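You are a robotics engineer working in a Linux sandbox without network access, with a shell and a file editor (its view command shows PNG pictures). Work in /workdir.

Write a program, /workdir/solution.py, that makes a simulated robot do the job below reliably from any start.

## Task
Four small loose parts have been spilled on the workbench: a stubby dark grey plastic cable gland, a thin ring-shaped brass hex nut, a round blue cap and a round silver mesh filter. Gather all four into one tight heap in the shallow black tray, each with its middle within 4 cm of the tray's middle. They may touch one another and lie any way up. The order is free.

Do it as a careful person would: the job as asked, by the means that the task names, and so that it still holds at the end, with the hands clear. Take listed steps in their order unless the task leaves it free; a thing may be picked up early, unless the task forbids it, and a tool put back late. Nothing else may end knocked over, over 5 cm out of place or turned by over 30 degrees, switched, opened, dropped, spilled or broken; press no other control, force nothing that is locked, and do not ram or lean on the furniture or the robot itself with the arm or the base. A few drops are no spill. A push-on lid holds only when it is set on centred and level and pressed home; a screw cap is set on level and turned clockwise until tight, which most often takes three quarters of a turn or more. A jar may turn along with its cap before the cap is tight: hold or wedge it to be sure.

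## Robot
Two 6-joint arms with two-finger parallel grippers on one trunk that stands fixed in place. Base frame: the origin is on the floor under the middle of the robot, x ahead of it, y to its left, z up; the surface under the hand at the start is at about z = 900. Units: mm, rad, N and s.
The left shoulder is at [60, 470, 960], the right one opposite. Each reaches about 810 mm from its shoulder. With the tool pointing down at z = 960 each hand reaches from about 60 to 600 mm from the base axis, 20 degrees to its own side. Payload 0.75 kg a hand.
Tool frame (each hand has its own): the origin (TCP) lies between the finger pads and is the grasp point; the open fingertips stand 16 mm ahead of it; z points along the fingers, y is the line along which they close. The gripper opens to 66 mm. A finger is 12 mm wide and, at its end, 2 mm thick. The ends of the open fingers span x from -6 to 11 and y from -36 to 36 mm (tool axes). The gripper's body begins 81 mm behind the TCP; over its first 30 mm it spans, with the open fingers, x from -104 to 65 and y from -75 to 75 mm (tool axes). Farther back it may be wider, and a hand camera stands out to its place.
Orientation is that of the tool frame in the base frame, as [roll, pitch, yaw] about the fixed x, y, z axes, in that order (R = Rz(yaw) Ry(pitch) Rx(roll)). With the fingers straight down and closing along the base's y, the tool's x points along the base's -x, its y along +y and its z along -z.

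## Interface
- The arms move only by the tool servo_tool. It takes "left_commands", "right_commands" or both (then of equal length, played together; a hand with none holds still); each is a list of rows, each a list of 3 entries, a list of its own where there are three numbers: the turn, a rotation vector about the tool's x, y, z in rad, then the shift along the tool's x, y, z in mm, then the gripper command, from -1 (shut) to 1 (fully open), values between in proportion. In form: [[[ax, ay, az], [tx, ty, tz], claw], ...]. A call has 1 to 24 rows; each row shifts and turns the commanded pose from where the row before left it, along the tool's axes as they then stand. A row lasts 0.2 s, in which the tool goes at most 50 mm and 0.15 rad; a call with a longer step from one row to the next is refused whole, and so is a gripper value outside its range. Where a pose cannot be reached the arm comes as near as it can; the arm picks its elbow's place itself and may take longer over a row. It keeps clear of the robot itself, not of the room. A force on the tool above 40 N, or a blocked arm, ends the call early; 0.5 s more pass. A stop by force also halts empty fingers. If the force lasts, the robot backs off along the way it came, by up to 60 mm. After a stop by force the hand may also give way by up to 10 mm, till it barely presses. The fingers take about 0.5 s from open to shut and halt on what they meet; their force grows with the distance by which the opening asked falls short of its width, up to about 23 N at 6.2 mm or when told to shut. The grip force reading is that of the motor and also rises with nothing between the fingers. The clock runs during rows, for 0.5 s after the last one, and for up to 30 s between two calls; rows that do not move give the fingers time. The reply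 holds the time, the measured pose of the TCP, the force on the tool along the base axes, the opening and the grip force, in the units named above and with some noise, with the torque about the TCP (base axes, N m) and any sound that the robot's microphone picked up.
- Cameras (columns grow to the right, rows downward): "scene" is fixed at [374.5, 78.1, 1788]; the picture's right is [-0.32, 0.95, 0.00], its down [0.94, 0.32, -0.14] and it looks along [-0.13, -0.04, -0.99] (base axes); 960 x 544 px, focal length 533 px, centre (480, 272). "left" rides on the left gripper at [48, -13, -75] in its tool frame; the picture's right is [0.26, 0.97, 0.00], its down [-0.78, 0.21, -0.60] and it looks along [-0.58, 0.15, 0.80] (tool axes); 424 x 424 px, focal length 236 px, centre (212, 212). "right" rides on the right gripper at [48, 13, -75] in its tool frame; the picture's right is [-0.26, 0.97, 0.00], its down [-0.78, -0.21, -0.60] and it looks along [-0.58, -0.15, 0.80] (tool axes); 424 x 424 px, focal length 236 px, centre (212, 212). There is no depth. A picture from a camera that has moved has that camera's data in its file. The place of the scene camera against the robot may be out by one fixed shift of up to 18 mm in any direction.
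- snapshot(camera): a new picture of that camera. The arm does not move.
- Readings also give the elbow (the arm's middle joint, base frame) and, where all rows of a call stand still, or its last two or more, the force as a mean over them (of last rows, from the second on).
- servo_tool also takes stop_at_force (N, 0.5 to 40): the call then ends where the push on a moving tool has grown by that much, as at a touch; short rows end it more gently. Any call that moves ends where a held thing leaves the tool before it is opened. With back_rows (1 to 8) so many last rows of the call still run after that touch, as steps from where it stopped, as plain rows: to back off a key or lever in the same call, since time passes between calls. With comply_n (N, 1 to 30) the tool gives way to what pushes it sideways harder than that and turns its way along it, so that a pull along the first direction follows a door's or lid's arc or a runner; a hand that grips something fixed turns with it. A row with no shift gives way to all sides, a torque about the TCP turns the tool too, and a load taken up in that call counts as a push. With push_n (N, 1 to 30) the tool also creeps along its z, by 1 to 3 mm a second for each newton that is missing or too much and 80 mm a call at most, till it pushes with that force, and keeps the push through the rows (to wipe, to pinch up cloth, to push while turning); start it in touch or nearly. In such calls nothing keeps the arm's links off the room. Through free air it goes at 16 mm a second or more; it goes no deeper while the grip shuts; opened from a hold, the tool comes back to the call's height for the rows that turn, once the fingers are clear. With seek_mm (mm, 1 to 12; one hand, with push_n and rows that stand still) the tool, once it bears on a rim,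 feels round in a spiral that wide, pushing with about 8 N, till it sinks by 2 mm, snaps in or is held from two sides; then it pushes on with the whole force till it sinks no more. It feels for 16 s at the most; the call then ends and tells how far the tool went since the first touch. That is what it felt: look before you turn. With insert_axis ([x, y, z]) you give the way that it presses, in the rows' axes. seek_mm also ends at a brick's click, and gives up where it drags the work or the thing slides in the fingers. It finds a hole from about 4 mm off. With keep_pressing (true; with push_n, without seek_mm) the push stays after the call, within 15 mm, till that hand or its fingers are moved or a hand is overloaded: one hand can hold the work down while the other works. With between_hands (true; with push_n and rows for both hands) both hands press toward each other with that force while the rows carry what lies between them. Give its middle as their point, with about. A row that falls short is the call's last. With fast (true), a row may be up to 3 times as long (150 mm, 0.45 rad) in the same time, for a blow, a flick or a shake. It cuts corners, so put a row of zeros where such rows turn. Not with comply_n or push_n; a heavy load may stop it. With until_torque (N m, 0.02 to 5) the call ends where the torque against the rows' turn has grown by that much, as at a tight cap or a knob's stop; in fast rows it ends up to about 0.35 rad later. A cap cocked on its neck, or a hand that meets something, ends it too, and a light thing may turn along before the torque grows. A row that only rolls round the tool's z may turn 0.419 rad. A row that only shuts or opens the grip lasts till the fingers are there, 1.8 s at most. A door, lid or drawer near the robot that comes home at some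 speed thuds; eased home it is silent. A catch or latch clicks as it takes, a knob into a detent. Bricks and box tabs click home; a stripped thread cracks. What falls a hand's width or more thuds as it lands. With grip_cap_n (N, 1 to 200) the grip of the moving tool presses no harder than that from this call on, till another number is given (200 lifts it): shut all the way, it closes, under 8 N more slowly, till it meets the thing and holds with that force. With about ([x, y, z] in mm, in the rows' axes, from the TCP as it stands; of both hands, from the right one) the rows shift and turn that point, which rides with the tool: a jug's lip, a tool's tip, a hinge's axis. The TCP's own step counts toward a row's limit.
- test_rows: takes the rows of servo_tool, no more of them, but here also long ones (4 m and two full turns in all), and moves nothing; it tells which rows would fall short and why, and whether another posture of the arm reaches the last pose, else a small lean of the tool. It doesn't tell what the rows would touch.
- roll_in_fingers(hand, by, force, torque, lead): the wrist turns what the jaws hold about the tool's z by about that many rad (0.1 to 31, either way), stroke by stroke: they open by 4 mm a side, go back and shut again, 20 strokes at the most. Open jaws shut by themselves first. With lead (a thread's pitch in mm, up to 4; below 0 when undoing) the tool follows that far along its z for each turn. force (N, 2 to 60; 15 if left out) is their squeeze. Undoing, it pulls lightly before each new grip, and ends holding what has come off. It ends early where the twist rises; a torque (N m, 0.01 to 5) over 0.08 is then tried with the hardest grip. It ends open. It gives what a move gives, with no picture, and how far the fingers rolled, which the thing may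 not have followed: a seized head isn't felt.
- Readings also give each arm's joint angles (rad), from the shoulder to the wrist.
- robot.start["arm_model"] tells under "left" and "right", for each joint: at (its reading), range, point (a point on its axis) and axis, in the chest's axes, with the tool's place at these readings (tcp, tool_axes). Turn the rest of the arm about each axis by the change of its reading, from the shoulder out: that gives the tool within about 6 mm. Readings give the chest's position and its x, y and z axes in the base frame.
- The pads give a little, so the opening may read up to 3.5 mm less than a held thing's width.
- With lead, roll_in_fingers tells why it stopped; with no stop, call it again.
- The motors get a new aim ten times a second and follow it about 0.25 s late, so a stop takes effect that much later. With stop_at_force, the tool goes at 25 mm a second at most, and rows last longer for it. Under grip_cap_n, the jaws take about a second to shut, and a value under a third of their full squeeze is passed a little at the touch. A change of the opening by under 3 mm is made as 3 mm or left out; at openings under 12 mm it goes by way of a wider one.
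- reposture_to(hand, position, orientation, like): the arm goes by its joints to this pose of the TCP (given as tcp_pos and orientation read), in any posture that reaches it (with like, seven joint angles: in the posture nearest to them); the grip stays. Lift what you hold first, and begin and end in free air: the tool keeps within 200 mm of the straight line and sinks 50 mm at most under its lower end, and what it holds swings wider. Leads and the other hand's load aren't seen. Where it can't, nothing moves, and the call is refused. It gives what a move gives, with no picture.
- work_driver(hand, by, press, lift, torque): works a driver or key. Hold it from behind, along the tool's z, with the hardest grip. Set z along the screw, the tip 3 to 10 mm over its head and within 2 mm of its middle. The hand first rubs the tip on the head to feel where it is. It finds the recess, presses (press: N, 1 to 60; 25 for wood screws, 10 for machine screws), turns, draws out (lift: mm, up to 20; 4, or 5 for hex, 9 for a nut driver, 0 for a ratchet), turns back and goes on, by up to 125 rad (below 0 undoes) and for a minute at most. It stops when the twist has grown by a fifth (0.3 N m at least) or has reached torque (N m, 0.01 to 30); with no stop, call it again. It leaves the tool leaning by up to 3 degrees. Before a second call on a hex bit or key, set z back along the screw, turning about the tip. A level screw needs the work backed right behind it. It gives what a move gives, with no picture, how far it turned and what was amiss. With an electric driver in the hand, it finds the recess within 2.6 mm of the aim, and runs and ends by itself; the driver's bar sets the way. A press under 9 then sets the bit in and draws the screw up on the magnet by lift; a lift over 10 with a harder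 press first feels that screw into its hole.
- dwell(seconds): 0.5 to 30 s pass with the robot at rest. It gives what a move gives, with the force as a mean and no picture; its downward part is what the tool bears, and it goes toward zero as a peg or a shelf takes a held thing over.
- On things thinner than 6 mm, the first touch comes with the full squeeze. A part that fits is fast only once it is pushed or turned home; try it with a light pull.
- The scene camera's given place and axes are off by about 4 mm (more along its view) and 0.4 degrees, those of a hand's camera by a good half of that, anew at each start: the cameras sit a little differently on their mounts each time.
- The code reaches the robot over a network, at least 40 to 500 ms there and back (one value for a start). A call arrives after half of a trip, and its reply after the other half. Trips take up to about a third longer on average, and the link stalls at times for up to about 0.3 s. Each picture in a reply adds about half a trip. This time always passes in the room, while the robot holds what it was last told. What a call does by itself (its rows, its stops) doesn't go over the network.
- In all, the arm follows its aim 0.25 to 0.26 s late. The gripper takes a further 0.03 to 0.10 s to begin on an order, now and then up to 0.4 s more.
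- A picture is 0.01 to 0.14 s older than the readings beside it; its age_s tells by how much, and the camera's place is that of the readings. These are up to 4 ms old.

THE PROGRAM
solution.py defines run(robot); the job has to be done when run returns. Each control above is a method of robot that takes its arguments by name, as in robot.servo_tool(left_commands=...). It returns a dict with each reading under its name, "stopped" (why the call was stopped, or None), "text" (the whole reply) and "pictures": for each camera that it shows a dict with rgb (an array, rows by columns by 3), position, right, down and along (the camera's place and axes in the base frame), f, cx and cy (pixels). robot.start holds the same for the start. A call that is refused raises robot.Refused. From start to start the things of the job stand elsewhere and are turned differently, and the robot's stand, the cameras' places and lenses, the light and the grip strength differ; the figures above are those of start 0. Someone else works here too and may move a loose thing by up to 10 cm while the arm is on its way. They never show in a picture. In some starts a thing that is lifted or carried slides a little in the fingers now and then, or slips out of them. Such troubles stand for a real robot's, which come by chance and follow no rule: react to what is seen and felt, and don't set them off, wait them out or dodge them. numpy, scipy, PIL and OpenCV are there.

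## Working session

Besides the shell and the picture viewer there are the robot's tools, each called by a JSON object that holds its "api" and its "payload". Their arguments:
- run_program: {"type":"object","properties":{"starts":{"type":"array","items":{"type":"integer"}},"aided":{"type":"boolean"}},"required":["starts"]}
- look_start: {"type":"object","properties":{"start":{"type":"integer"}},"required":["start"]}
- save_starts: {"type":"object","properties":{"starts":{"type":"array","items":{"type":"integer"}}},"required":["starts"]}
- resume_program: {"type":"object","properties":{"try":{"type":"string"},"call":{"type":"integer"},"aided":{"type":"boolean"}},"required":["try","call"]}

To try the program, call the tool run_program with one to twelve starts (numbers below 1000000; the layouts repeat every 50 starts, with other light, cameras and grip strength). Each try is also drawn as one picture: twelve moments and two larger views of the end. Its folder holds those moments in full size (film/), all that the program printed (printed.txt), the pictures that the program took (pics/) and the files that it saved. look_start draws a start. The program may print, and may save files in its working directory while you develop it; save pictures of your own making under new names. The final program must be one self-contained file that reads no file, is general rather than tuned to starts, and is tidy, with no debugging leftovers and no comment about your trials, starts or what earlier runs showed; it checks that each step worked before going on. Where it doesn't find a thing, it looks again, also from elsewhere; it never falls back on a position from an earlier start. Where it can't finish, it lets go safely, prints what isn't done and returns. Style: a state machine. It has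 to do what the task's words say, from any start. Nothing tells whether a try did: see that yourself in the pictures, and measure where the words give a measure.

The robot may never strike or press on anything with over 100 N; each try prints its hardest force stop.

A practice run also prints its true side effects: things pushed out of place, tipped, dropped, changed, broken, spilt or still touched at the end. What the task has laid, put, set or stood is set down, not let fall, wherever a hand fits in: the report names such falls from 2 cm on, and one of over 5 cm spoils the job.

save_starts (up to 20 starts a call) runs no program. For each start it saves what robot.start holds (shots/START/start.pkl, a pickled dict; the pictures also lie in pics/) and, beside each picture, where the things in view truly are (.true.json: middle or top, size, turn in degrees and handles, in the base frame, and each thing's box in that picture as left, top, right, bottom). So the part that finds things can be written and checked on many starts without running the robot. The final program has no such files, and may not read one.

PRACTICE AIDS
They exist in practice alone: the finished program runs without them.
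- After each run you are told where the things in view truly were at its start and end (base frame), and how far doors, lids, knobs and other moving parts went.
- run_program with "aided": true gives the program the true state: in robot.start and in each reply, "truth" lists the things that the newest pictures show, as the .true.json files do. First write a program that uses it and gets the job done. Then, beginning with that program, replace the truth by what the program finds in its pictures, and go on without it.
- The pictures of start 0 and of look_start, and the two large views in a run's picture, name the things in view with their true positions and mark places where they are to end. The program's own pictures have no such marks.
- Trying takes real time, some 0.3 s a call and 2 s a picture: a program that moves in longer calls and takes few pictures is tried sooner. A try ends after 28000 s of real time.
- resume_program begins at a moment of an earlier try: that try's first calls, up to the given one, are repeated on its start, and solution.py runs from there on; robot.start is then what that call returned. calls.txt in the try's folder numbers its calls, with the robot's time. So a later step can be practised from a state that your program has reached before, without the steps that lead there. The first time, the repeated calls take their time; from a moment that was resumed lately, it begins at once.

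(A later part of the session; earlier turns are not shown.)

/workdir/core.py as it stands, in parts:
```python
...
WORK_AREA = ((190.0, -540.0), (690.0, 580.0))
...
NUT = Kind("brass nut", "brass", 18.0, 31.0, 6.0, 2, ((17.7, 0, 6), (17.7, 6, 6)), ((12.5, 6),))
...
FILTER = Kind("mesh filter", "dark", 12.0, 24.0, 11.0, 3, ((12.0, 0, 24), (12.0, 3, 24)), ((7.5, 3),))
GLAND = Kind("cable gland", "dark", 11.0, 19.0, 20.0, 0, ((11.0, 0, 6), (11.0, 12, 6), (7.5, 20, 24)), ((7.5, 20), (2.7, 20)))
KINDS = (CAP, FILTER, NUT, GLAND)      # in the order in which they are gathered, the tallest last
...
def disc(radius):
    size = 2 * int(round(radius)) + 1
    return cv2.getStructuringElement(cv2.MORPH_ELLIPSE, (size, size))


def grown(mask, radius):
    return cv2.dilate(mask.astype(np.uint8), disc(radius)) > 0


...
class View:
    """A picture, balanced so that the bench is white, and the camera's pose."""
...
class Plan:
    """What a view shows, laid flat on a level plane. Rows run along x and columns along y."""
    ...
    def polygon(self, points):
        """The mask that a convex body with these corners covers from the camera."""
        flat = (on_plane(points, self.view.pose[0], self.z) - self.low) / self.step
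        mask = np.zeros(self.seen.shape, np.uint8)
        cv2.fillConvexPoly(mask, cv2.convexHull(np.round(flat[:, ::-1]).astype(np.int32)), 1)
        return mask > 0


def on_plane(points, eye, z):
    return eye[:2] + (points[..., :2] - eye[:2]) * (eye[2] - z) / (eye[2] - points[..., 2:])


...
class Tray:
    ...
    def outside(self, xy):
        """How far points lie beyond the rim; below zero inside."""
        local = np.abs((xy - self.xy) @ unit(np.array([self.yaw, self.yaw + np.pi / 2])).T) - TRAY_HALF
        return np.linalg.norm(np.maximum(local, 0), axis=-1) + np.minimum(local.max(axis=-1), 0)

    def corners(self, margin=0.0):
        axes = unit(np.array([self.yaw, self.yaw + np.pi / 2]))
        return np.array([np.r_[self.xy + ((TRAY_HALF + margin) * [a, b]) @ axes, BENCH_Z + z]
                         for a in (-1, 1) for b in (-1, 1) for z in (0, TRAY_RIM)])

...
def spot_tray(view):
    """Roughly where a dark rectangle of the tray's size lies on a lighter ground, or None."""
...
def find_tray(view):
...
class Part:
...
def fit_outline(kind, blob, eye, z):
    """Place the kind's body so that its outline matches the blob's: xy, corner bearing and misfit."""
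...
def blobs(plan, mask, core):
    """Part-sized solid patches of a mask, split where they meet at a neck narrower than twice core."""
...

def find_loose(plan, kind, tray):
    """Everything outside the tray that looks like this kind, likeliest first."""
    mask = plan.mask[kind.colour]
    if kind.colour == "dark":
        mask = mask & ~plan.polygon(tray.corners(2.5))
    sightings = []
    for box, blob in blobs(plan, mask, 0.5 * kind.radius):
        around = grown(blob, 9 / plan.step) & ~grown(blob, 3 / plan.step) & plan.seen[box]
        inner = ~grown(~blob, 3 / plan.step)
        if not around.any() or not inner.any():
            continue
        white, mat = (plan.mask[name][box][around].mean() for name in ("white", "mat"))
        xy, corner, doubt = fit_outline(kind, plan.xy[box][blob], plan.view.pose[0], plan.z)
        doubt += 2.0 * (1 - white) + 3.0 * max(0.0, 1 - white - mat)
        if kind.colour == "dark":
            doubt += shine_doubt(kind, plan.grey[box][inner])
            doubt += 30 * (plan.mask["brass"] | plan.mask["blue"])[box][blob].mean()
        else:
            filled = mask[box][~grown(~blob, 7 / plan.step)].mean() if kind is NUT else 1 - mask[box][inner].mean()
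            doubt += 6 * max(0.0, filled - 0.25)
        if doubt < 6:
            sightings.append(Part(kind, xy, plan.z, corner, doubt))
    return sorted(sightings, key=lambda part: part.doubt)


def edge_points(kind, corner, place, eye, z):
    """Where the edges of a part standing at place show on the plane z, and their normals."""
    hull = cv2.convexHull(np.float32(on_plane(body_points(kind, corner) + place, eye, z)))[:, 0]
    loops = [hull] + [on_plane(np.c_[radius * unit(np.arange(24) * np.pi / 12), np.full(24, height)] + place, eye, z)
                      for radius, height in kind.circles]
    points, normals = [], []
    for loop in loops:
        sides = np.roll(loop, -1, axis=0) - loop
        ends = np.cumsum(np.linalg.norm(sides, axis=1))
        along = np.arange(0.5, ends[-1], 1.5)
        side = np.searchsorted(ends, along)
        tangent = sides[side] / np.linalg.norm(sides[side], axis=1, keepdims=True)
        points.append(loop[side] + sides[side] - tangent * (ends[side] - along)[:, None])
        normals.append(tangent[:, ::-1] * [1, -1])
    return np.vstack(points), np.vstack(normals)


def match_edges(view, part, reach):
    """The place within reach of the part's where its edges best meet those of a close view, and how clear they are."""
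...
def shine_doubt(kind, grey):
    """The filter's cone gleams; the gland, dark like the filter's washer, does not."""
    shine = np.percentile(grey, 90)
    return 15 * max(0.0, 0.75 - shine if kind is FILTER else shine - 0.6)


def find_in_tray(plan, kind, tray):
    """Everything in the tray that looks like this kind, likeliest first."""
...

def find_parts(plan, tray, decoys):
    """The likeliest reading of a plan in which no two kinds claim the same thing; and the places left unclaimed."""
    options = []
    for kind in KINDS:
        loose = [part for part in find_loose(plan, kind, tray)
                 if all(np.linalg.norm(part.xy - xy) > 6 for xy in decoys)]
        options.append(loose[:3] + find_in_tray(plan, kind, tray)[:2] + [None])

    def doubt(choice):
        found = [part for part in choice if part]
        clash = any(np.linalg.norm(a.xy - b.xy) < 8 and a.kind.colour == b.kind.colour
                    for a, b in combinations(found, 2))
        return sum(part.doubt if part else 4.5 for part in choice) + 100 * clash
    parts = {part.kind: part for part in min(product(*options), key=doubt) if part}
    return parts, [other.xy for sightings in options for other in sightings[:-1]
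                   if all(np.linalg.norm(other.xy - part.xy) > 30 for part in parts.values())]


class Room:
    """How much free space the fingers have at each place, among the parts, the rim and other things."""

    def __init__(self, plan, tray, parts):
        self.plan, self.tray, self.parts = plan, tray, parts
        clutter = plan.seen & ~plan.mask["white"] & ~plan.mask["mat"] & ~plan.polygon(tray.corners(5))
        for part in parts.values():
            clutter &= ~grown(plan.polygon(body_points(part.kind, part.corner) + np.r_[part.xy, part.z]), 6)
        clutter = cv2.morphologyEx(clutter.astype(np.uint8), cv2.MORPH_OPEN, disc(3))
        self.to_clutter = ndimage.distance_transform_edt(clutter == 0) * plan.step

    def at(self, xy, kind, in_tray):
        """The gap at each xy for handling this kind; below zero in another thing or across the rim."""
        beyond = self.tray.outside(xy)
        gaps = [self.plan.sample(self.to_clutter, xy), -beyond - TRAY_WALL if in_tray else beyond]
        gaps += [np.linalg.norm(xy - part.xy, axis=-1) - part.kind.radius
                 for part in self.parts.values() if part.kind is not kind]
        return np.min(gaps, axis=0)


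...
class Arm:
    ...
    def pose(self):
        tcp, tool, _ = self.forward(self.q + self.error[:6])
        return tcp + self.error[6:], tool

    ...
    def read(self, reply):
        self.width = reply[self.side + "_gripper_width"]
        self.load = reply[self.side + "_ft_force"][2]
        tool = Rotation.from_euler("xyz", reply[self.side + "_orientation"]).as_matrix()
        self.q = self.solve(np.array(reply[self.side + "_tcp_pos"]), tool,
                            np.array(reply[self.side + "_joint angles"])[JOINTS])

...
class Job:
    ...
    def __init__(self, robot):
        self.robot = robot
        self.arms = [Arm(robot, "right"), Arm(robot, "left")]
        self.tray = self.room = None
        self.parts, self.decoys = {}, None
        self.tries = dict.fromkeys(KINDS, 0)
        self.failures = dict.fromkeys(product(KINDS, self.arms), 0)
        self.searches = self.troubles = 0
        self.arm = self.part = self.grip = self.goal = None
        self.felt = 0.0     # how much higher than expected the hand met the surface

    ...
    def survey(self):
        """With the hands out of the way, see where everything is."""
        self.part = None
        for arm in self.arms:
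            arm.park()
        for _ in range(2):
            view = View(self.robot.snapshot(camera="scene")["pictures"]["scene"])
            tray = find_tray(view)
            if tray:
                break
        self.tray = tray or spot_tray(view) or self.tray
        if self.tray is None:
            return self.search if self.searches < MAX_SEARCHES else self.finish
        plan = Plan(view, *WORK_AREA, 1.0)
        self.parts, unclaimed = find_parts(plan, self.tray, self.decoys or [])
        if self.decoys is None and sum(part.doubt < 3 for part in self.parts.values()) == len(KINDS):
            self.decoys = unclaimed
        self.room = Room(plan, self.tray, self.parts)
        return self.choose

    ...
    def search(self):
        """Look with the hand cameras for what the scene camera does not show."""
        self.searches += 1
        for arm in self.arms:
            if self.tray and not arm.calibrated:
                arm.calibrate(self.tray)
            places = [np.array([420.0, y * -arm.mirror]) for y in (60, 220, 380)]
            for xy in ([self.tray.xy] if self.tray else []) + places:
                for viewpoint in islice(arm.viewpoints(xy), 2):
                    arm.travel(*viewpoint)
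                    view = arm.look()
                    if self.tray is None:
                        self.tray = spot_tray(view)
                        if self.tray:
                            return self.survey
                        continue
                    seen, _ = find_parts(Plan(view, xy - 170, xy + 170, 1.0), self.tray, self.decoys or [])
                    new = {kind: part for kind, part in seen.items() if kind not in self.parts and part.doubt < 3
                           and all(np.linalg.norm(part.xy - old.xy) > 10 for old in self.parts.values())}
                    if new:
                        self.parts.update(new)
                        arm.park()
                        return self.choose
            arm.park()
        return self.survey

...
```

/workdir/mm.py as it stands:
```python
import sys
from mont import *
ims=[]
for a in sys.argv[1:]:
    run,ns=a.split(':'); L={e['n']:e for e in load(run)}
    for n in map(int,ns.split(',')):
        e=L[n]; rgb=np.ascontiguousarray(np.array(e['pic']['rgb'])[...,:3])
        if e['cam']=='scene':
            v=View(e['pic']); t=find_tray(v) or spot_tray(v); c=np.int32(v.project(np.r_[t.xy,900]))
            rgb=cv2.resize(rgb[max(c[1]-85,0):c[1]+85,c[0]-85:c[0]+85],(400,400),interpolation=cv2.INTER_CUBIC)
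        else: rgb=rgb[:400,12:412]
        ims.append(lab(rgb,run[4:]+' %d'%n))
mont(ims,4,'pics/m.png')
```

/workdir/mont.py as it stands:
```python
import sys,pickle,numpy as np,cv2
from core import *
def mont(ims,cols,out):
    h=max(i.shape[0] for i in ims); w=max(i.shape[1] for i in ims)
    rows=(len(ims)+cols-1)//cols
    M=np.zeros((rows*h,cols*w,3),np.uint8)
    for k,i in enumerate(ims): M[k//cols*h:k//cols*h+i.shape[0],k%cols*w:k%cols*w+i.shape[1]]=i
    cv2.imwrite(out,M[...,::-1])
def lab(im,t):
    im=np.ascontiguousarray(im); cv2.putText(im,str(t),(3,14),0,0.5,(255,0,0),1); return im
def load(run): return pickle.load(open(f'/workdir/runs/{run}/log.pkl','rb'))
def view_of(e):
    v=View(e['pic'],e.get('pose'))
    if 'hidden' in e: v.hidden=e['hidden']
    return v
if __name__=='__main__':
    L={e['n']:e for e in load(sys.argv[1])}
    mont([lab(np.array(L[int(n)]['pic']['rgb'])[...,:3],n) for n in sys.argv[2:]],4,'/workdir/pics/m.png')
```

View /workdir/pics/m.png

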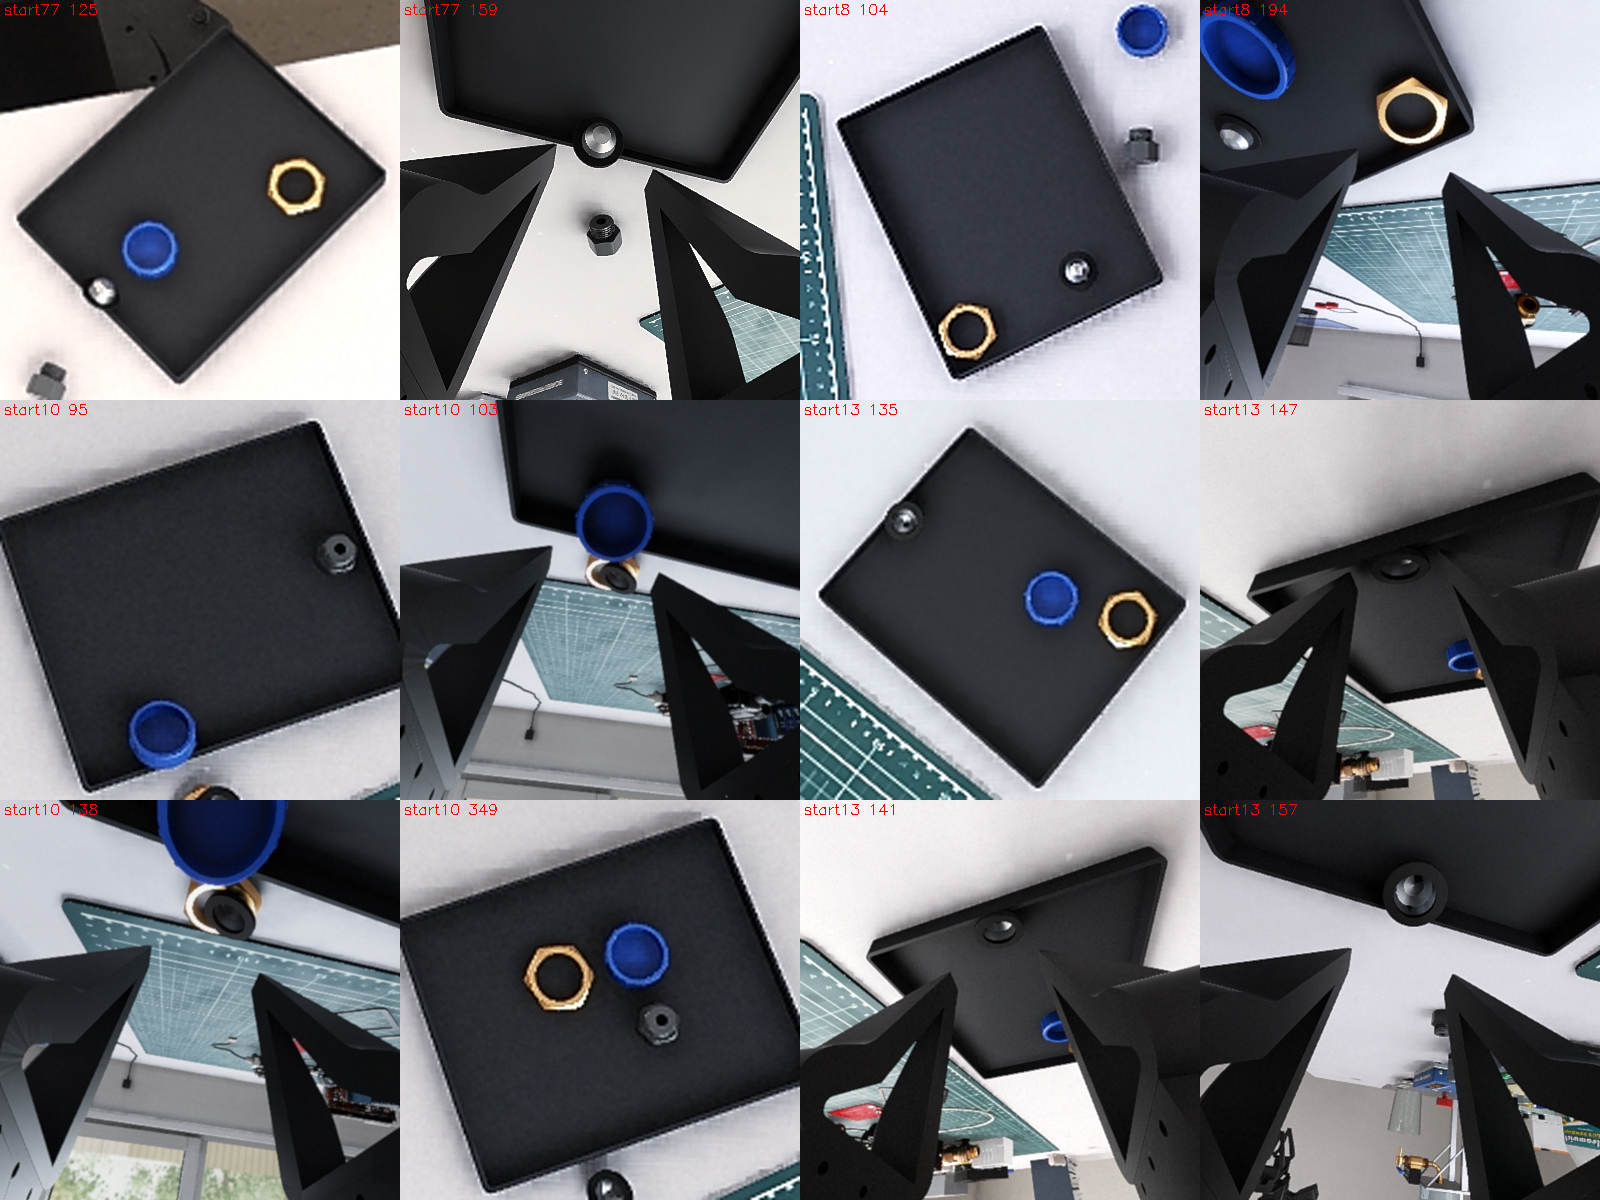

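```bash
cd /workdir && python3 - <<'E'
s=open('core.py').read()
def rep(a,b,n=1):
    global s
    assert s.count(a)>=1,a
    s=s.replace(a,b)
def between(a,b): return s[s.index(a):s.index(b)]

# ---- finding, with the scenery known
rep(between("def find_loose(","def edge_points("),'''def find_loose(plan, kind, tray, scenery):
    """Everything outside the tray that looks like this kind, likeliest first.

    What is known to be scenery is left out, and what remains is then judged more mildly.
    """
    mask, beside_tray = plan.mask[kind.colour] & ~scenery, ~plan.polygon(tray.corners(2.5))
    if kind.colour == "dark":
        mask &= beside_tray
    sightings = []
    for box, blob in blobs(plan, mask, 0.5 * kind.radius):
        around = grown(blob, 9 / plan.step) & ~grown(blob, 3 / plan.step) & plan.seen[box] & beside_tray[box]
        inner = ~grown(~blob, 3 / plan.step)
        if not around.any() or not inner.any():
            continue
        white, mat = (plan.mask[name][box][around].mean() for name in ("white", "mat"))
        xy, corner, doubt = fit_outline(kind, plan.xy[box][blob], plan.view.pose[0], plan.z)
        doubt += 2.0 * (1 - white) + 3.0 * max(0.0, 1 - white - mat)
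        if kind.colour == "dark":
            doubt += shine_doubt(kind, plan.grey[box][inner])
            doubt += 30 * (plan.mask["brass"] | plan.mask["blue"])[box][blob].mean()
        else:
            filled = mask[box][~grown(~blob, 7 / plan.step)].mean() if kind is NUT else 1 - mask[box][inner].mean()
            doubt += 6 * max(0.0, filled - 0.25)
        if tray.outside(xy) > 0:
            sightings.append(Part(kind, xy, plan.z, corner, doubt * (0.5 if scenery.any() else 1.0)))
    return sorted(sightings, key=lambda part: part.doubt)


''')
rep(between("def find_parts(","class Room:"),'''def find_parts(plan, tray, backdrop=None):
    """The likeliest reading of a plan in which no two kinds claim the same thing."""
    scenery = np.zeros_like(plan.seen)
    if backdrop is not None:
        scenery = np.abs(cv2.blur(plan.colour, (3, 3)) - backdrop).max(axis=2) < 0.1
    options = [find_loose(plan, kind, tray, scenery)[:3] + find_in_tray(plan, kind, tray)[:2] + [None]
               for kind in KINDS]

    def doubt(choice):
        found = [part for part in choice if part]
        clash = any(np.linalg.norm(a.xy - b.xy) < 10 and a.kind.colour == b.kind.colour
                    for a, b in combinations(found, 2))
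        return sum(part.doubt if part else 4.5 for part in choice) + 100 * clash
    return {part.kind: part for part in min(product(*options), key=doubt) if part}


def backdrop_of(plan, tray, parts):
    """The plan's colours, blank where the tray and the parts are."""
    backdrop = cv2.blur(plan.colour, (3, 3))
    backdrop[tray.outside(plan.xy) < 8] = np.inf
    for part in parts.values():
        backdrop[np.linalg.norm(plan.xy - part.xy, axis=2) < part.kind.radius + 10] = np.inf
    return backdrop


''')
rep("self.parts, self.decoys = {}, None","self.parts, self.backdrop = {}, None")
rep('''        self.parts, unclaimed = find_parts(plan, self.tray, self.decoys or [])
        if self.decoys is None and sum(part.doubt < 3 for part in self.parts.values()) == len(KINDS):
            self.decoys = unclaimed
''','''        self.parts = find_parts(plan, self.tray, self.backdrop)
        if self.backdrop is None and sum(part.doubt < 3 for part in self.parts.values()) == len(KINDS):
            self.backdrop = backdrop_of(plan, self.tray, self.parts)
''')
rep("seen, _ = find_parts(Plan(view, xy - 170, xy + 170, 1.0), self.tray, self.decoys or [])","seen = find_parts(Plan(view, xy - 170, xy + 170, 1.0), self.tray)")
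open('core.py','w').write(s)
E
cat > t_seq.py <<'E'
import sys,glob
from mont import *
N={'brass nut':'brass back nut','blue cap':'thread cap','mesh filter':'mesh filter','cable gland':'cable gland'}
for d in sorted(glob.glob('runs/'+sys.argv[1])):
    try: L=[e for e in load(d[5:]) if e['cam']=='scene']
    except: continue
    back=None; out=[]; last=None
    for e in L:
        v=View(e['pic']); tray=find_tray(v)
        if tray is None: out.append('%d:notray'%e['n']); tray=spot_tray(v)
        plan=Plan(v,*WORK_AREA,1.0); parts=find_parts(plan,tray,back)
        if back is None and sum(p.doubt<3 for p in parts.values())==4:
            back=backdrop_of(plan,tray,parts); T=e['truth']
            off=np.mean([p.xy-T[N[k.name]]['centre'][:2] for k,p in parts.items()],axis=0)
        for k in KINDS:
            t=np.array(e['truth'][N[k.name]]['centre'])
            if k not in parts: out.append('%d:MISS %s o%.0f z%.0f'%(e['n'],k.name,tray.outside(t[:2]+off),t[2])); continue
            err=np.linalg.norm(parts[k].xy-off-t[:2])
            if err>6 or parts[k].doubt>2.5: out.append('%d:%s e%.0f d%.1f o%.0f'%(e['n'],k.name.split()[1],err,parts[k].doubt,tray.outside(t[:2]+off)))
    print(d[5:],len(L),'; '.join(out))
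E
python3 t_seq.py '00[89]*'
```

```text
008_start19 5 
008_start21 5 
008_start25 5 
008_start26 5 
008_start27 12 
008_start4 6 4:filter e6 d0.7 o290; 36:filter e6 d0.3 o291
008_start5 6 
008_start6 5 
009_start10 14 75:filter e2 d3.7 o28; 95:filter e2 d3.8 o28; 111:MISS mesh filter o26 z905; 129:MISS mesh filter o24 z905; 148:MISS mesh filter o24 z905; 176:filter e2 d2.8 o22; 203:filter e2 d2.7 o22; 240:filter e2 d3.4 o18; 277:filter e2 d3.4 o18; 313:filter e2 d3.4 o18; 349:filter e2 d3.4 o18
009_start12 11 4:gland e6 d1.1 o133; 31:gland e6 d0.6 o133; 53:filter e8 d2.4 o-17; 53:gland e6 d0.6 o133; 78:filter e7 d2.3 o-17; 78:gland e6 d0.6 o133; 101:filter e7 d2.5 o-17; 152:filter e3 d2.6 o-54; 183:filter e4 d3.7 o-31; 209:filter e4 d4.5 o-32; 237:filter e5 d4.1 o-32; 237:gland e47 d0.8 o-49; 262:gland e47 d1.0 o-49
009_start13 17 239:gland e55 d0.7 o-38; 245:gland e55 d0.6 o-38
009_start77 17 256:gland e3 d3.0 o-48; 273:gland e5 d2.6 o-48; 290:gland e3 d3.1 o-48; 296:gland e3 d3.0 o-48; 314:gland e5 d3.2 o-49; 335:gland e5 d3.2 o-48; 352:gland e5 d3.2 o-49
009_start8 17 104:gland e6 d3.3 o22; 130:MISS cable gland o22 z909; 158:gland e5 d3.0 o22; 187:MISS cable gland o25 z909; 201:MISS cable gland o25 z909; 221:MISS cable gland o26 z909; 239:MISS cable gland o27 z909; 285:gland e3 d2.8 o-37; 304:gland e4 d2.8 o-37; 322:gland e3 d3.0 o-37; 341:gland e2 d3.3 o-38; 360:gland e3 d2.7 o-37
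009_start9 10 52:filter e5 d2.8 o-17; 77:filter e9 d2.9 o-18; 98:filter e2 d2.8 o-18; 134:filter e8 d3.0 o-18; 215:filter e6 d2.7 o-67; 244:filter e5 d2.9 o-66; 244:gland e6 d3.3 o-47
```

```bash
cd /workdir && python3 mm.py 009_start12:183,237,262 009_start13:239 009_start77:352 009_start8:130,360 009_start9:244
```

```text
(no output)
```

View /workdir/pics/m.png

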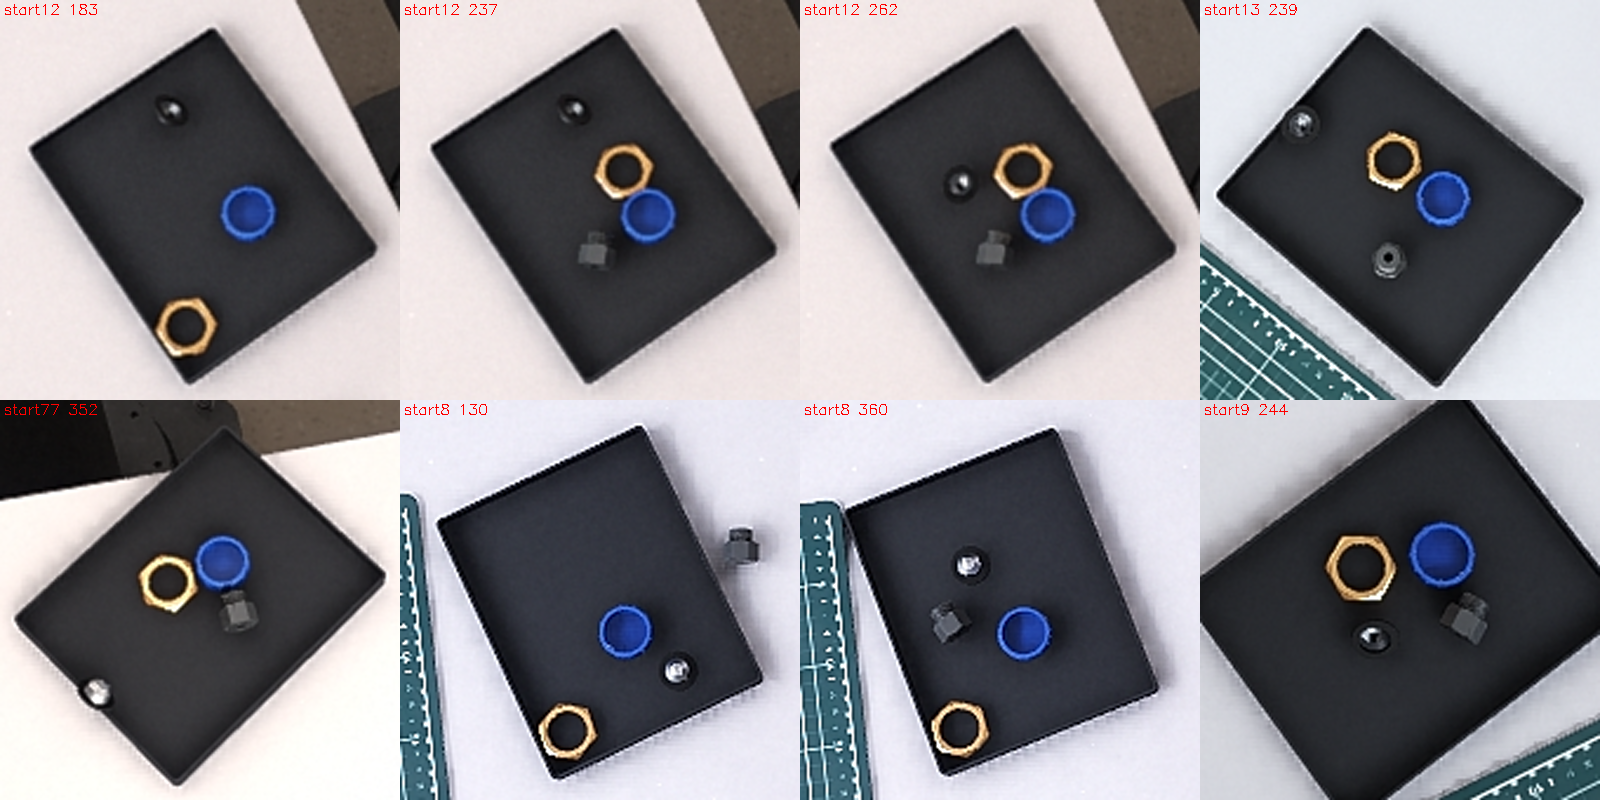

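```bash
cd /workdir && cat > t_spots.py <<'E'
import sys,glob
from mont import *
rows=[]
for d in sorted(glob.glob('runs/00[6789]*')):
    try: L=[e for e in load(d[5:]) if e['cam']=='scene']
    except: continue
    for e in L:
        v=View(e['pic']); tray=find_tray(v); plan=Plan(v,tray.xy-130,tray.xy+130,1.0)
        inside=(tray.outside(plan.xy)<-2)
        free = ~grown(plan.mask["brass"] | plan.mask["blue"], 2 / plan.step) & ~grown(~inside, 3 / plan.step)
        grey = np.where(free, plan.grey, np.median(plan.grey[inside]))
        floor = cv2.medianBlur(np.uint8(np.clip(grey, 0, 1) * 255), 2 * int(22 / plan.step) + 1) / 255
        spots = cv2.GaussianBlur(np.clip(grey - floor, 0, 0.25) * free, (0, 0), 4 / plan.step)
        m=(spots > 0.012) & (spots == cv2.dilate(spots, disc(12 / plan.step)))
        for xy,sv in zip(plan.xy[m],spots[m]):
            ds={n:np.linalg.norm(np.array(e['truth'][n]['centre'][:2])-np.array(e['truth']['antistatic tray']['top' if 'top' in e['truth']['antistatic tray'] else 'centre'][:2])-(xy-tray.xy)) for n in('mesh filter','cable gland')}
            n=min(ds,key=ds.get); n=n if ds[n]<16 else 'none'
            g=grey[np.linalg.norm(plan.xy - xy, axis=2) < 7]
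            cl=[match_edges(v,Part(k,on_plane(np.r_[xy,900],v.pose[0],902+.7*k.height),902,0,0),7)[1] for k in(FILTER,GLAND)]
            rows.append((n,d[5:],e['n'],sv,np.percentile(g,90),np.percentile(g,98),np.median(g),*cl,tray.outside(xy)))
for n in('mesh filter','cable gland','none'):
    A=np.array([r[3:] for r in rows if r[0]==n]); print(n,len(A))
    for i,l in enumerate(('spot','p90','p98','med','clF','clG')): print('  ',l,np.percentile(A[:,i],[0,5,25,50,75,95,100]).round(3))
for r in rows:
    if r[0]=='none' and r[3]>0.018: print(r[1:3],np.round(r[3:],3))
E
python3 t_spots.py; python3 - <<'E'
from mont import *
L={e['n']:e for e in load('009_start8')}
v=View(L[130]['pic']); t=np.array(L[130]['truth']['cable gland']['centre'][:2]); p=Plan(v,t-40,t+40,1.0)
np.set_printoptions(linewidth=200)
tray=find_tray(v); print(tray.xy, L[130]['truth']['antistatic tray'])
ys=slice(22,58,3); print(np.int32(p.grey[ys,ys]*100)); print(np.int32(p.mask['dark']&~p.polygon(tray.corners(2.5)))[ys,ys])
p=Plan(v,*WORK_AREA,1.0)
for k in (GLAND,FILTER): print([(q.xy.round(),round(q.doubt,1)) for q in find_loose(p,k,tray,np.zeros_like(p.seen))][:5])
E
```

```text
[490.23096965 -18.04913304] {'name': 'antistatic tray', 'top': [489.0, -17.0, 902.0], 'size': [168.0, 132.0], 'yaw': 108.0, 'centre': [489.0, -17.0, 902.0]}
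[[92 88 82 80 77 75 74 75 80 84 90 94]
 [91 86 81 75 69 67 70 71 74 80 86 91]
 [90 85 79 70 64 63 69 72 71 71 88 90]
 [89 85 73 71 67 34 18 25 30 71 80 87]
 [92 92 25 21 14 22 23 24 21 61 83 85]
 [91 91 19 27 17 40 39 36 23 49 75 79]
 [91 82 25 34 33 36 37 38 38 44 67 70]
 [90 83 34 35 34 37 37 38 37 46 60 64]
 [88 91 44 21 36 38 40 41 36 35 39 48]
 [87 81 70 71 47 35 34 36 34 33 39 42]
 [83 79 71 58 48 40 37 36 36 32 32 37]
 [72 70 64 60 50 42 38 36 34 31 31 35]]
[[0 0 0 0 0 0 0 0 0 0 0 0]
 [0 0 0 0 0 0 0 0 0 0 0 0]
 [0 0 0 0 0 0 0 0 0 0 0 0]
 [0 0 0 0 0 1 1 1 1 0 0 0]
 [0 0 1 1 1 1 1 1 1 0 0 0]
 [0 0 1 1 1 1 1 1 1 1 0 0]
 [0 0 1 1 1 1 1 1 1 1 0 0]
 [0 0 1 1 1 1 1 1 1 1 0 0]
 [0 0 1 1 1 1 1 1 1 1 1 1]
 [0 0 0 0 1 1 1 1 1 1 1 1]
 [0 0 0 0 1 1 1 1 1 1 1 1]
 [0 0 0 0 0 1 1 1 1 1 1 1]]
[(array([ 604., -409.]), np.float64(8.0)), (array([407., -33.]), np.float64(9.6))]
[(array([ 606., -412.]), np.float64(11.7)), (array([408., -34.]), np.float64(12.4))]Traceback (most recent call last):
  File "/workdir/t_spots.py", line 16, in <module>
    ds={n:np.linalg.norm(np.array(e['truth'][n]['centre'][:2])-np.array(e['truth']['antistatic tray']['top' if 'top' in e['truth']['antistatic tray'] else 'centre'][:2])-(xy-tray.xy)) for n in('mesh filter','cable gland')}
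                                                                        ~~~~~~~~~~^^^^^^^^^^^^^^^^^^^
KeyError: 'antistatic tray'
```

```bash
cd /workdir && sed -i "s/    for e in L:/    for e in L:\n        if not all(n in e['truth'] for n in ('antistatic tray','mesh filter','cable gland')): continue/" t_spots.py && python3 t_spots.py
```

```text
mesh filter 131
   spot [0.086 0.093 0.138 0.182 0.194 0.205 0.212]
   p90 [0.635 0.722 0.904 1.013 1.057 1.091 1.145]
   p98 [0.793 0.906 1.005 1.069 1.143 1.164 1.188]
   med [0.198 0.235 0.413 0.727 0.773 0.819 0.851]
   clF [0.16  0.167 0.267 0.288 0.317 0.344 0.358]
   clG [0.16  0.181 0.238 0.266 0.279 0.294 0.314]
cable gland 76
   spot [0.126 0.135 0.14  0.153 0.167 0.188 0.198]
   p90 [0.391 0.438 0.454 0.488 0.564 0.616 0.655]
   p98 [0.4   0.467 0.487 0.643 0.679 0.729 0.757]
   med [0.354 0.37  0.379 0.402 0.42  0.438 0.442]
   clF [0.124 0.149 0.19  0.198 0.208 0.234 0.249]
   clG [0.139 0.151 0.273 0.299 0.311 0.344 0.357]
none 618
   spot [0.012 0.012 0.013 0.015 0.018 0.025 0.15 ]
   p90 [0.177 0.211 0.224 0.235 0.248 0.274 0.623]
   p98 [0.184 0.216 0.229 0.239 0.253 0.644 0.998]
   med [0.17  0.201 0.214 0.226 0.239 0.258 0.325]
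   clF [0.032 0.04  0.05  0.063 0.085 0.117 0.201]
   clG [0.031 0.04  0.05  0.061 0.08  0.126 0.271]
('006_start0', 36) [ 2.0000e-02  2.5400e-01  2.5700e-01  2.4700e-01  5.1000e-02  5.1000e-02
 -2.3481e+01]
('006_start0', 68) [ 1.9000e-02  2.4600e-01  2.5100e-01  2.4100e-01  6.3000e-02  7.2000e-02
 -1.9505e+01]
('006_start0', 98) [ 2.0000e-02  2.4700e-01  2.5000e-01  2.4000e-01  5.1000e-02  5.1000e-02
 -2.2278e+01]
('006_start0', 134) [  0.022   0.245   0.25    0.237   0.082   0.054 -20.539]
('006_start1', 33) [ 1.9000e-02  2.7200e-01  2.7700e-01  2.5900e-01  5.9000e-02  6.6000e-02
 -2.2566e+01]
('006_start1', 65) [ 2.3000e-02  2.7600e-01  2.8000e-01  2.6500e-01  5.5000e-02  5.1000e-02
 -2.4452e+01]
('006_start1', 101) [ 2.1000e-02  2.7100e-01  2.7600e-01  2.5900e-01  6.7000e-02  6.2000e-02
 -2.3401e+01]
('006_start1', 128) [  0.023   0.262   0.265   0.253   0.101   0.105 -19.989]
('006_start1', 129) [  0.024   0.267   0.273   0.254   0.104   0.1   -20.202]
('006_start1', 133) [  0.025   0.274   0.28    0.261   0.06    0.062 -21.416]
('006_start1', 134) [ 1.9000e-02  2.6200e-01  2.6400e-01  2.5400e-01  5.6000e-02  6.6000e-02
 -2.9471e+01]
('006_start1', 134) [  0.024   0.267   0.271   0.257   0.113   0.074 -20.323]
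('006_start1', 135) [  0.03    0.28    0.284   0.264   0.092   0.061 -21.428]
('006_start1', 141) [  0.025   0.266   0.27    0.26    0.091   0.068 -22.205]
('006_start1', 147) [  0.026   0.271   0.275   0.26    0.093   0.067 -22.208]
('006_start1', 148) [  0.024   0.27    0.276   0.259   0.101   0.079 -22.313]
('006_start1', 152) [ 1.8000e-02  2.4300e-01  2.4700e-01  2.3000e-01  1.0200e-01  8.4000e-02
 -2.2119e+01]
('006_start1', 152) [  0.024   0.274   0.281   0.261   0.099   0.087 -22.298]
('006_start1', 153) [  0.025   0.267   0.273   0.256   0.111   0.078 -21.099]
('007_start11', 87) [  0.021   0.255   0.26    0.249   0.086   0.063 -20.571]
('007_start11', 112) [  0.021   0.251   0.253   0.245   0.087   0.062 -20.571]
('007_start11', 138) [ 2.0000e-02  2.5200e-01  2.5400e-01  2.4500e-01  8.7000e-02  6.2000e-02
 -2.0583e+01]
('007_start17', 94) [ 3.1000e-02  3.2500e-01  8.3700e-01  2.1400e-01  1.1800e-01  1.7500e-01
 -6.9061e+01]
('007_start17', 120) [ 3.1000e-02  3.2200e-01  8.2600e-01  2.1100e-01  1.2700e-01  1.3900e-01
 -6.9066e+01]
('007_start3', 91) [ 3.8000e-02  4.1800e-01  7.9800e-01  2.3500e-01  1.1100e-01  1.6700e-01
 -6.6973e+01]
('007_start3', 91) [  0.019   0.264   0.269   0.256   0.083   0.077 -16.065]
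('007_start3', 91) [  0.022   0.266   0.27    0.259   0.051   0.054 -21.933]
('007_start3', 118) [ 3.1000e-02  3.7900e-01  6.6000e-01  2.3300e-01  1.1300e-01  1.6200e-01
 -6.6973e+01]
('007_start3', 118) [  0.019   0.263   0.265   0.257   0.08    0.075 -16.066]
('007_start3', 118) [ 2.1000e-02  2.6500e-01  2.6600e-01  2.6000e-01  5.0000e-02  4.8000e-02
 -2.2934e+01]
('007_start4', 92) [ 2.600e-02  3.060e-01  7.140e-01  2.240e-01  1.120e-01  1.340e-01
 -6.186e+01]
('007_start4', 115) [ 2.6000e-02  3.0200e-01  6.9400e-01  2.2400e-01  1.1100e-01  1.2800e-01
 -6.1862e+01]
('007_start4', 140) [ 1.9000e-02  2.5300e-01  2.5500e-01  2.4800e-01  5.1000e-02  5.2000e-02
 -2.2296e+01]
('007_start4', 175) [ 2.0000e-02  2.5100e-01  2.5300e-01  2.4400e-01  4.3000e-02  4.5000e-02
 -2.4096e+01]
('007_start4', 175) [ 1.9000e-02  2.4900e-01  2.5100e-01  2.4300e-01  4.9000e-02  4.9000e-02
 -2.1971e+01]
('007_start5', 87) [  0.02    0.229   0.231   0.223   0.086   0.08  -19.583]
('007_start5', 112) [ 1.9000e-02  2.2900e-01  2.3100e-01  2.2100e-01  8.9000e-02  8.5000e-02
 -1.9565e+01]
('007_start6', 65) [  0.023   0.233   0.238   0.224   0.088   0.09  -17.296]
('007_start6', 90) [ 1.8000e-02  2.2800e-01  2.3300e-01  2.1600e-01  1.0900e-01  9.8000e-02
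 -2.2064e+01]
('007_start6', 90) [ 1.9000e-02  2.2700e-01  2.3200e-01  2.1600e-01  9.4000e-02  6.8000e-02
 -1.9341e+01]
('007_start6', 118) [  0.019   0.226   0.228   0.216   0.136   0.141 -17.098]
('007_start6', 118) [  0.02    0.224   0.233   0.213   0.099   0.074 -18.353]
('007_start6', 124) [ 2.0000e-02  2.2500e-01  2.3100e-01  2.1500e-01  1.0900e-01  1.0200e-01
 -3.3044e+01]
('007_start6', 124) [ 2.0000e-02  2.3000e-01  2.3800e-01  2.1700e-01  6.4000e-02  5.9000e-02
 -2.1354e+01]
('007_start6', 130) [  0.021   0.228   0.231   0.22    0.143   0.107 -19.092]
('007_start6', 130) [  0.02    0.229   0.238   0.215   0.086   0.091 -16.37 ]
('007_start6', 136) [ 1.8000e-02  2.0800e-01  2.1200e-01  2.0000e-01  8.8000e-02  9.6000e-02
 -2.6383e+01]
('007_start6', 136) [ 1.9000e-02  2.2700e-01  2.3600e-01  2.1400e-01  1.1200e-01  1.2200e-01
 -2.0087e+01]
('007_start6', 136) [  0.019   0.221   0.225   0.215   0.085   0.089 -17.342]
('007_start6', 142) [  0.019   0.227   0.238   0.215   0.135   0.141 -17.101]
('007_start6', 142) [  0.021   0.227   0.237   0.215   0.091   0.093 -16.338]
('007_start6', 148) [  0.02    0.225   0.229   0.214   0.09    0.112 -15.354]
('007_start6', 154) [ 1.9000e-02  2.3000e-01  2.4000e-01  2.1800e-01  1.0600e-01  1.0000e-01
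 -2.7071e+01]
('007_start6', 154) [  0.022   0.228   0.235   0.215   0.096   0.098 -15.31 ]
('007_start6', 160) [  0.021   0.228   0.236   0.213   0.1     0.1   -17.359]
('007_start6', 166) [  0.023   0.227   0.231   0.218   0.097   0.094 -16.315]
('007_start6', 166) [ 2.0000e-02  2.3100e-01  2.3600e-01  2.1600e-01  5.4000e-02  5.9000e-02
 -2.7666e+01]
('007_start6', 172) [  0.023   0.233   0.24    0.219   0.085   0.095 -18.347]
('007_start6', 178) [  0.023   0.228   0.232   0.22    0.091   0.098 -17.322]
('007_start7', 116) [  0.15    0.374   0.406   0.325   0.188   0.271 -46.733]
('008_start19', 4) [ 2.0000e-02  2.7300e-01  2.7700e-01  2.6400e-01  6.1000e-02  6.5000e-02
 -2.3334e+01]
('008_start19', 34) [ 1.800e-02  2.650e-01  2.700e-01  2.580e-01  8.300e-02  7.300e-02
 -1.818e+01]
('008_start19', 34) [ 1.8000e-02  2.7000e-01  2.7400e-01  2.6100e-01  6.4000e-02  5.9000e-02
 -2.3511e+01]
('008_start19', 63) [  0.021   0.264   0.27    0.258   0.083   0.071 -19.516]
('008_start19', 63) [ 2.2000e-02  2.7000e-01  2.7300e-01  2.6000e-01  5.8000e-02  6.1000e-02
 -2.2619e+01]
('008_start19', 90) [ 1.9000e-02  2.6700e-01  2.6900e-01  2.5700e-01  7.5000e-02  5.7000e-02
 -2.0657e+01]
('008_start19', 90) [ 2.1000e-02  2.6500e-01  2.7100e-01  2.5700e-01  5.8000e-02  5.9000e-02
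 -2.1618e+01]
('008_start19', 115) [  0.022   0.265   0.27    0.256   0.091   0.086 -16.272]
('008_start19', 115) [  0.024   0.264   0.269   0.256   0.058   0.06  -21.623]
('008_start21', 93) [ 1.9000e-02  2.2500e-01  2.2800e-01  2.1900e-01  9.1000e-02  9.4000e-02
 -1.9179e+01]
('008_start25', 99) [ 4.5000e-02  4.6500e-01  9.5800e-01  2.1400e-01  1.0200e-01  1.2600e-01
 -6.5828e+01]
('008_start25', 99) [  0.022   0.248   0.251   0.242   0.092   0.083 -17.584]
('008_start25', 126) [ 4.400e-02  3.970e-01  8.750e-01  2.110e-01  1.430e-01  1.290e-01
 -6.584e+01]
('008_start25', 126) [  0.021   0.243   0.246   0.235   0.095   0.087 -17.556]
('008_start26', 119) [  0.019   0.233   0.237   0.227   0.071   0.064 -18.218]
('008_start27', 79) [ 2.600e-02  2.640e-01  7.430e-01  2.020e-01  1.130e-01  1.230e-01
 -6.134e+01]
('008_start27', 107) [ 2.1000e-02  2.1600e-01  6.0600e-01  1.9800e-01  1.1300e-01  1.2000e-01
 -6.2976e+01]
('008_start27', 115) [ 2.1000e-02  2.1800e-01  6.0400e-01  1.9800e-01  8.3000e-02  1.1700e-01
 -6.2978e+01]
('008_start27', 123) [ 2.1000e-02  2.1700e-01  6.0600e-01  1.9800e-01  1.0700e-01  1.2300e-01
 -6.2978e+01]
('008_start27', 131) [ 2.3000e-02  2.3000e-01  6.3100e-01  1.9900e-01  1.1100e-01  1.1800e-01
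 -6.2979e+01]
('008_start27', 139) [ 2.300e-02  2.280e-01  6.330e-01  1.980e-01  1.070e-01  1.210e-01
 -6.298e+01]
('008_start27', 147) [ 2.3000e-02  2.3000e-01  6.2800e-01  1.9800e-01  1.1300e-01  1.2300e-01
 -6.2976e+01]
('008_start27', 155) [ 2.3000e-02  2.3100e-01  6.3000e-01  1.9900e-01  1.0700e-01  1.2900e-01
 -6.2978e+01]
('008_start4', 147) [ 1.9000e-02  2.5200e-01  2.5400e-01  2.4800e-01  3.9000e-02  3.9000e-02
 -2.6509e+01]
('008_start5', 115) [ 1.8000e-02  2.2900e-01  2.3300e-01  2.2100e-01  9.2000e-02  8.3000e-02
 -1.8612e+01]
('008_start6', 59) [  0.023   0.232   0.235   0.224   0.094   0.092 -18.417]
('008_start6', 89) [  0.023   0.228   0.233   0.218   0.103   0.101 -14.421]
('008_start6', 115) [ 1.900e-02  2.300e-01  2.340e-01  2.160e-01  5.600e-02  5.600e-02
 -2.573e+01]
('008_start6', 115) [  0.022   0.224   0.231   0.214   0.093   0.058 -19.33 ]
('009_start10', 203) [ 2.1000e-02  2.0800e-01  8.2800e-01  1.9200e-01  9.8000e-02  1.4800e-01
 -6.9159e+01]
('009_start10', 240) [ 1.9000e-02  2.2300e-01  2.2800e-01  2.1500e-01  6.4000e-02  5.9000e-02
 -2.7051e+01]
('009_start10', 277) [ 2.0000e-02  2.2000e-01  2.2500e-01  2.1200e-01  6.0000e-02  6.4000e-02
 -2.3979e+01]
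('009_start10', 349) [ 2.0000e-02  2.2100e-01  2.2400e-01  2.1400e-01  6.0000e-02  6.2000e-02
 -2.3982e+01]
('009_start12', 209) [ 3.0000e-02  3.1600e-01  7.4200e-01  2.0800e-01  1.1400e-01  1.2500e-01
 -6.2937e+01]
('009_start12', 237) [ 3.0000e-02  3.1900e-01  6.4400e-01  2.0400e-01  1.1000e-01  1.3100e-01
 -6.3732e+01]
('009_start12', 237) [  0.019   0.236   0.239   0.226   0.081   0.078 -17.591]
('009_start12', 262) [ 4.4000e-02  5.1500e-01  9.5800e-01  2.0600e-01  1.1400e-01  1.2900e-01
 -6.3736e+01]
('009_start13', 78) [  0.025   0.276   0.673   0.222   0.124   0.155 -18.238]
('009_start13', 99) [  0.025   0.28    0.678   0.222   0.125   0.156 -18.239]
('009_start13', 135) [  0.022   0.225   0.569   0.215   0.124   0.151 -16.241]
('009_start13', 151) [  0.027   0.221   0.914   0.216   0.118   0.15  -17.184]
('009_start13', 166) [  0.03    0.355   0.974   0.215   0.127   0.143 -15.901]
('009_start13', 199) [ 2.6000e-02  2.5200e-01  8.2400e-01  2.1100e-01  1.5900e-01  2.1500e-01
 -6.6381e+01]
('009_start13', 239) [ 2.9000e-02  3.3900e-01  8.7800e-01  2.0500e-01  1.8300e-01  1.2600e-01
 -6.7465e+01]
('009_start13', 239) [ 1.9000e-02  2.3700e-01  2.3800e-01  2.3000e-01  9.0000e-02  7.9000e-02
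 -2.0727e+01]
('009_start13', 245) [ 2.9000e-02  3.4200e-01  8.7700e-01  2.0500e-01  1.8300e-01  1.2600e-01
 -6.7466e+01]
('009_start13', 245) [ 2.0000e-02  2.3700e-01  2.3800e-01  2.3200e-01  8.3000e-02  8.0000e-02
 -2.0777e+01]
('009_start13', 260) [ 2.0000e-02  2.3600e-01  2.3700e-01  2.3100e-01  6.7000e-02  5.5000e-02
 -2.2678e+01]
('009_start13', 291) [ 1.9000e-02  2.3700e-01  2.4100e-01  2.3000e-01  8.3000e-02  6.0000e-02
 -2.1581e+01]
('009_start13', 312) [ 2.6000e-02  2.3900e-01  8.0900e-01  2.0700e-01  1.4700e-01  2.1500e-01
 -6.6268e+01]
('009_start13', 312) [ 1.9000e-02  2.3700e-01  2.3900e-01  2.3100e-01  8.1000e-02  6.2000e-02
 -2.1576e+01]
('009_start13', 328) [ 1.9000e-02  2.3700e-01  2.3900e-01  2.3000e-01  8.0000e-02  6.9000e-02
 -1.9858e+01]
('009_start13', 348) [ 1.9000e-02  2.3600e-01  2.3800e-01  2.2800e-01  7.9000e-02  8.4000e-02
 -1.9834e+01]
('009_start13', 367) [ 2.0000e-02  2.4300e-01  6.3600e-01  2.0700e-01  1.9100e-01  1.8900e-01
 -6.8767e+01]
('009_start13', 367) [ 2.0000e-02  2.3800e-01  2.4000e-01  2.3200e-01  7.8000e-02  6.0000e-02
 -2.1691e+01]
('009_start77', 103) [  0.022   0.25    0.532   0.211   0.123   0.112 -21.748]
('009_start77', 125) [  0.022   0.25    0.533   0.21    0.118   0.113 -21.745]
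('009_start77', 125) [ 1.8000e-02  2.3100e-01  2.3300e-01  2.2700e-01  4.8000e-02  4.7000e-02
 -2.6469e+01]
('009_start77', 153) [  0.025   0.266   0.627   0.208   0.113   0.125 -24.315]
('009_start77', 169) [  0.025   0.266   0.635   0.208   0.117   0.116 -20.885]
('009_start77', 217) [ 5.1000e-02  6.2300e-01  9.9800e-01  2.0900e-01  1.1700e-01  1.0800e-01
 -6.0917e+01]
('009_start77', 256) [ 4.1000e-02  4.3200e-01  9.7200e-01  2.0600e-01  1.1300e-01  1.0000e-01
 -6.1841e+01]
('009_start77', 273) [ 4.4000e-02  5.2800e-01  9.7900e-01  2.0600e-01  1.1000e-01  1.0500e-01
 -6.1806e+01]
('009_start77', 290) [ 3.8000e-02  3.9700e-01  8.9800e-01  2.0600e-01  1.1200e-01  9.9000e-02
 -6.1658e+01]
('009_start77', 296) [ 3.7000e-02  3.8700e-01  8.9300e-01  2.0600e-01  1.2100e-01  1.0300e-01
 -6.1657e+01]
('009_start77', 314) [ 4.3000e-02  5.1000e-01  9.7800e-01  2.0600e-01  1.0700e-01  1.0600e-01
 -6.1684e+01]
('009_start77', 335) [ 4.0000e-02  4.5000e-01  9.2700e-01  2.0600e-01  1.0300e-01  1.0700e-01
 -6.2483e+01]
('009_start77', 352) [ 4.1000e-02  4.5200e-01  9.2900e-01  2.0700e-01  1.1200e-01  1.0800e-01
 -6.1939e+01]
('009_start8', 158) [ 1.8000e-02  2.4800e-01  2.5300e-01  2.3900e-01  7.3000e-02  5.2000e-02
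 -1.9284e+01]
('009_start8', 239) [ 1.8000e-02  2.5300e-01  2.5500e-01  2.4600e-01  7.8000e-02  8.3000e-02
 -3.0397e+01]
('009_start8', 259) [ 1.9000e-02  2.5300e-01  2.5700e-01  2.4700e-01  9.2000e-02  9.0000e-02
 -2.9852e+01]
('009_start8', 285) [ 2.5000e-02  2.4600e-01  2.4700e-01  2.4100e-01  8.2000e-02  9.2000e-02
 -3.1347e+01]
('009_start8', 304) [ 2.5000e-02  2.4500e-01  2.4800e-01  2.4100e-01  7.6000e-02  8.3000e-02
 -3.2249e+01]
('009_start8', 304) [ 1.8000e-02  2.4500e-01  2.4600e-01  2.4000e-01  5.3000e-02  5.2000e-02
 -2.0708e+01]
('009_start8', 322) [ 2.1000e-02  2.4200e-01  2.4500e-01  2.3800e-01  8.1000e-02  9.1000e-02
 -3.2282e+01]
('009_start8', 341) [ 2.3000e-02  2.4600e-01  2.4800e-01  2.4000e-01  7.7000e-02  8.7000e-02
 -3.3534e+01]
('009_start8', 360) [ 2.4000e-02  2.4500e-01  2.4700e-01  2.3900e-01  6.7000e-02  8.0000e-02
 -3.0605e+01]
```

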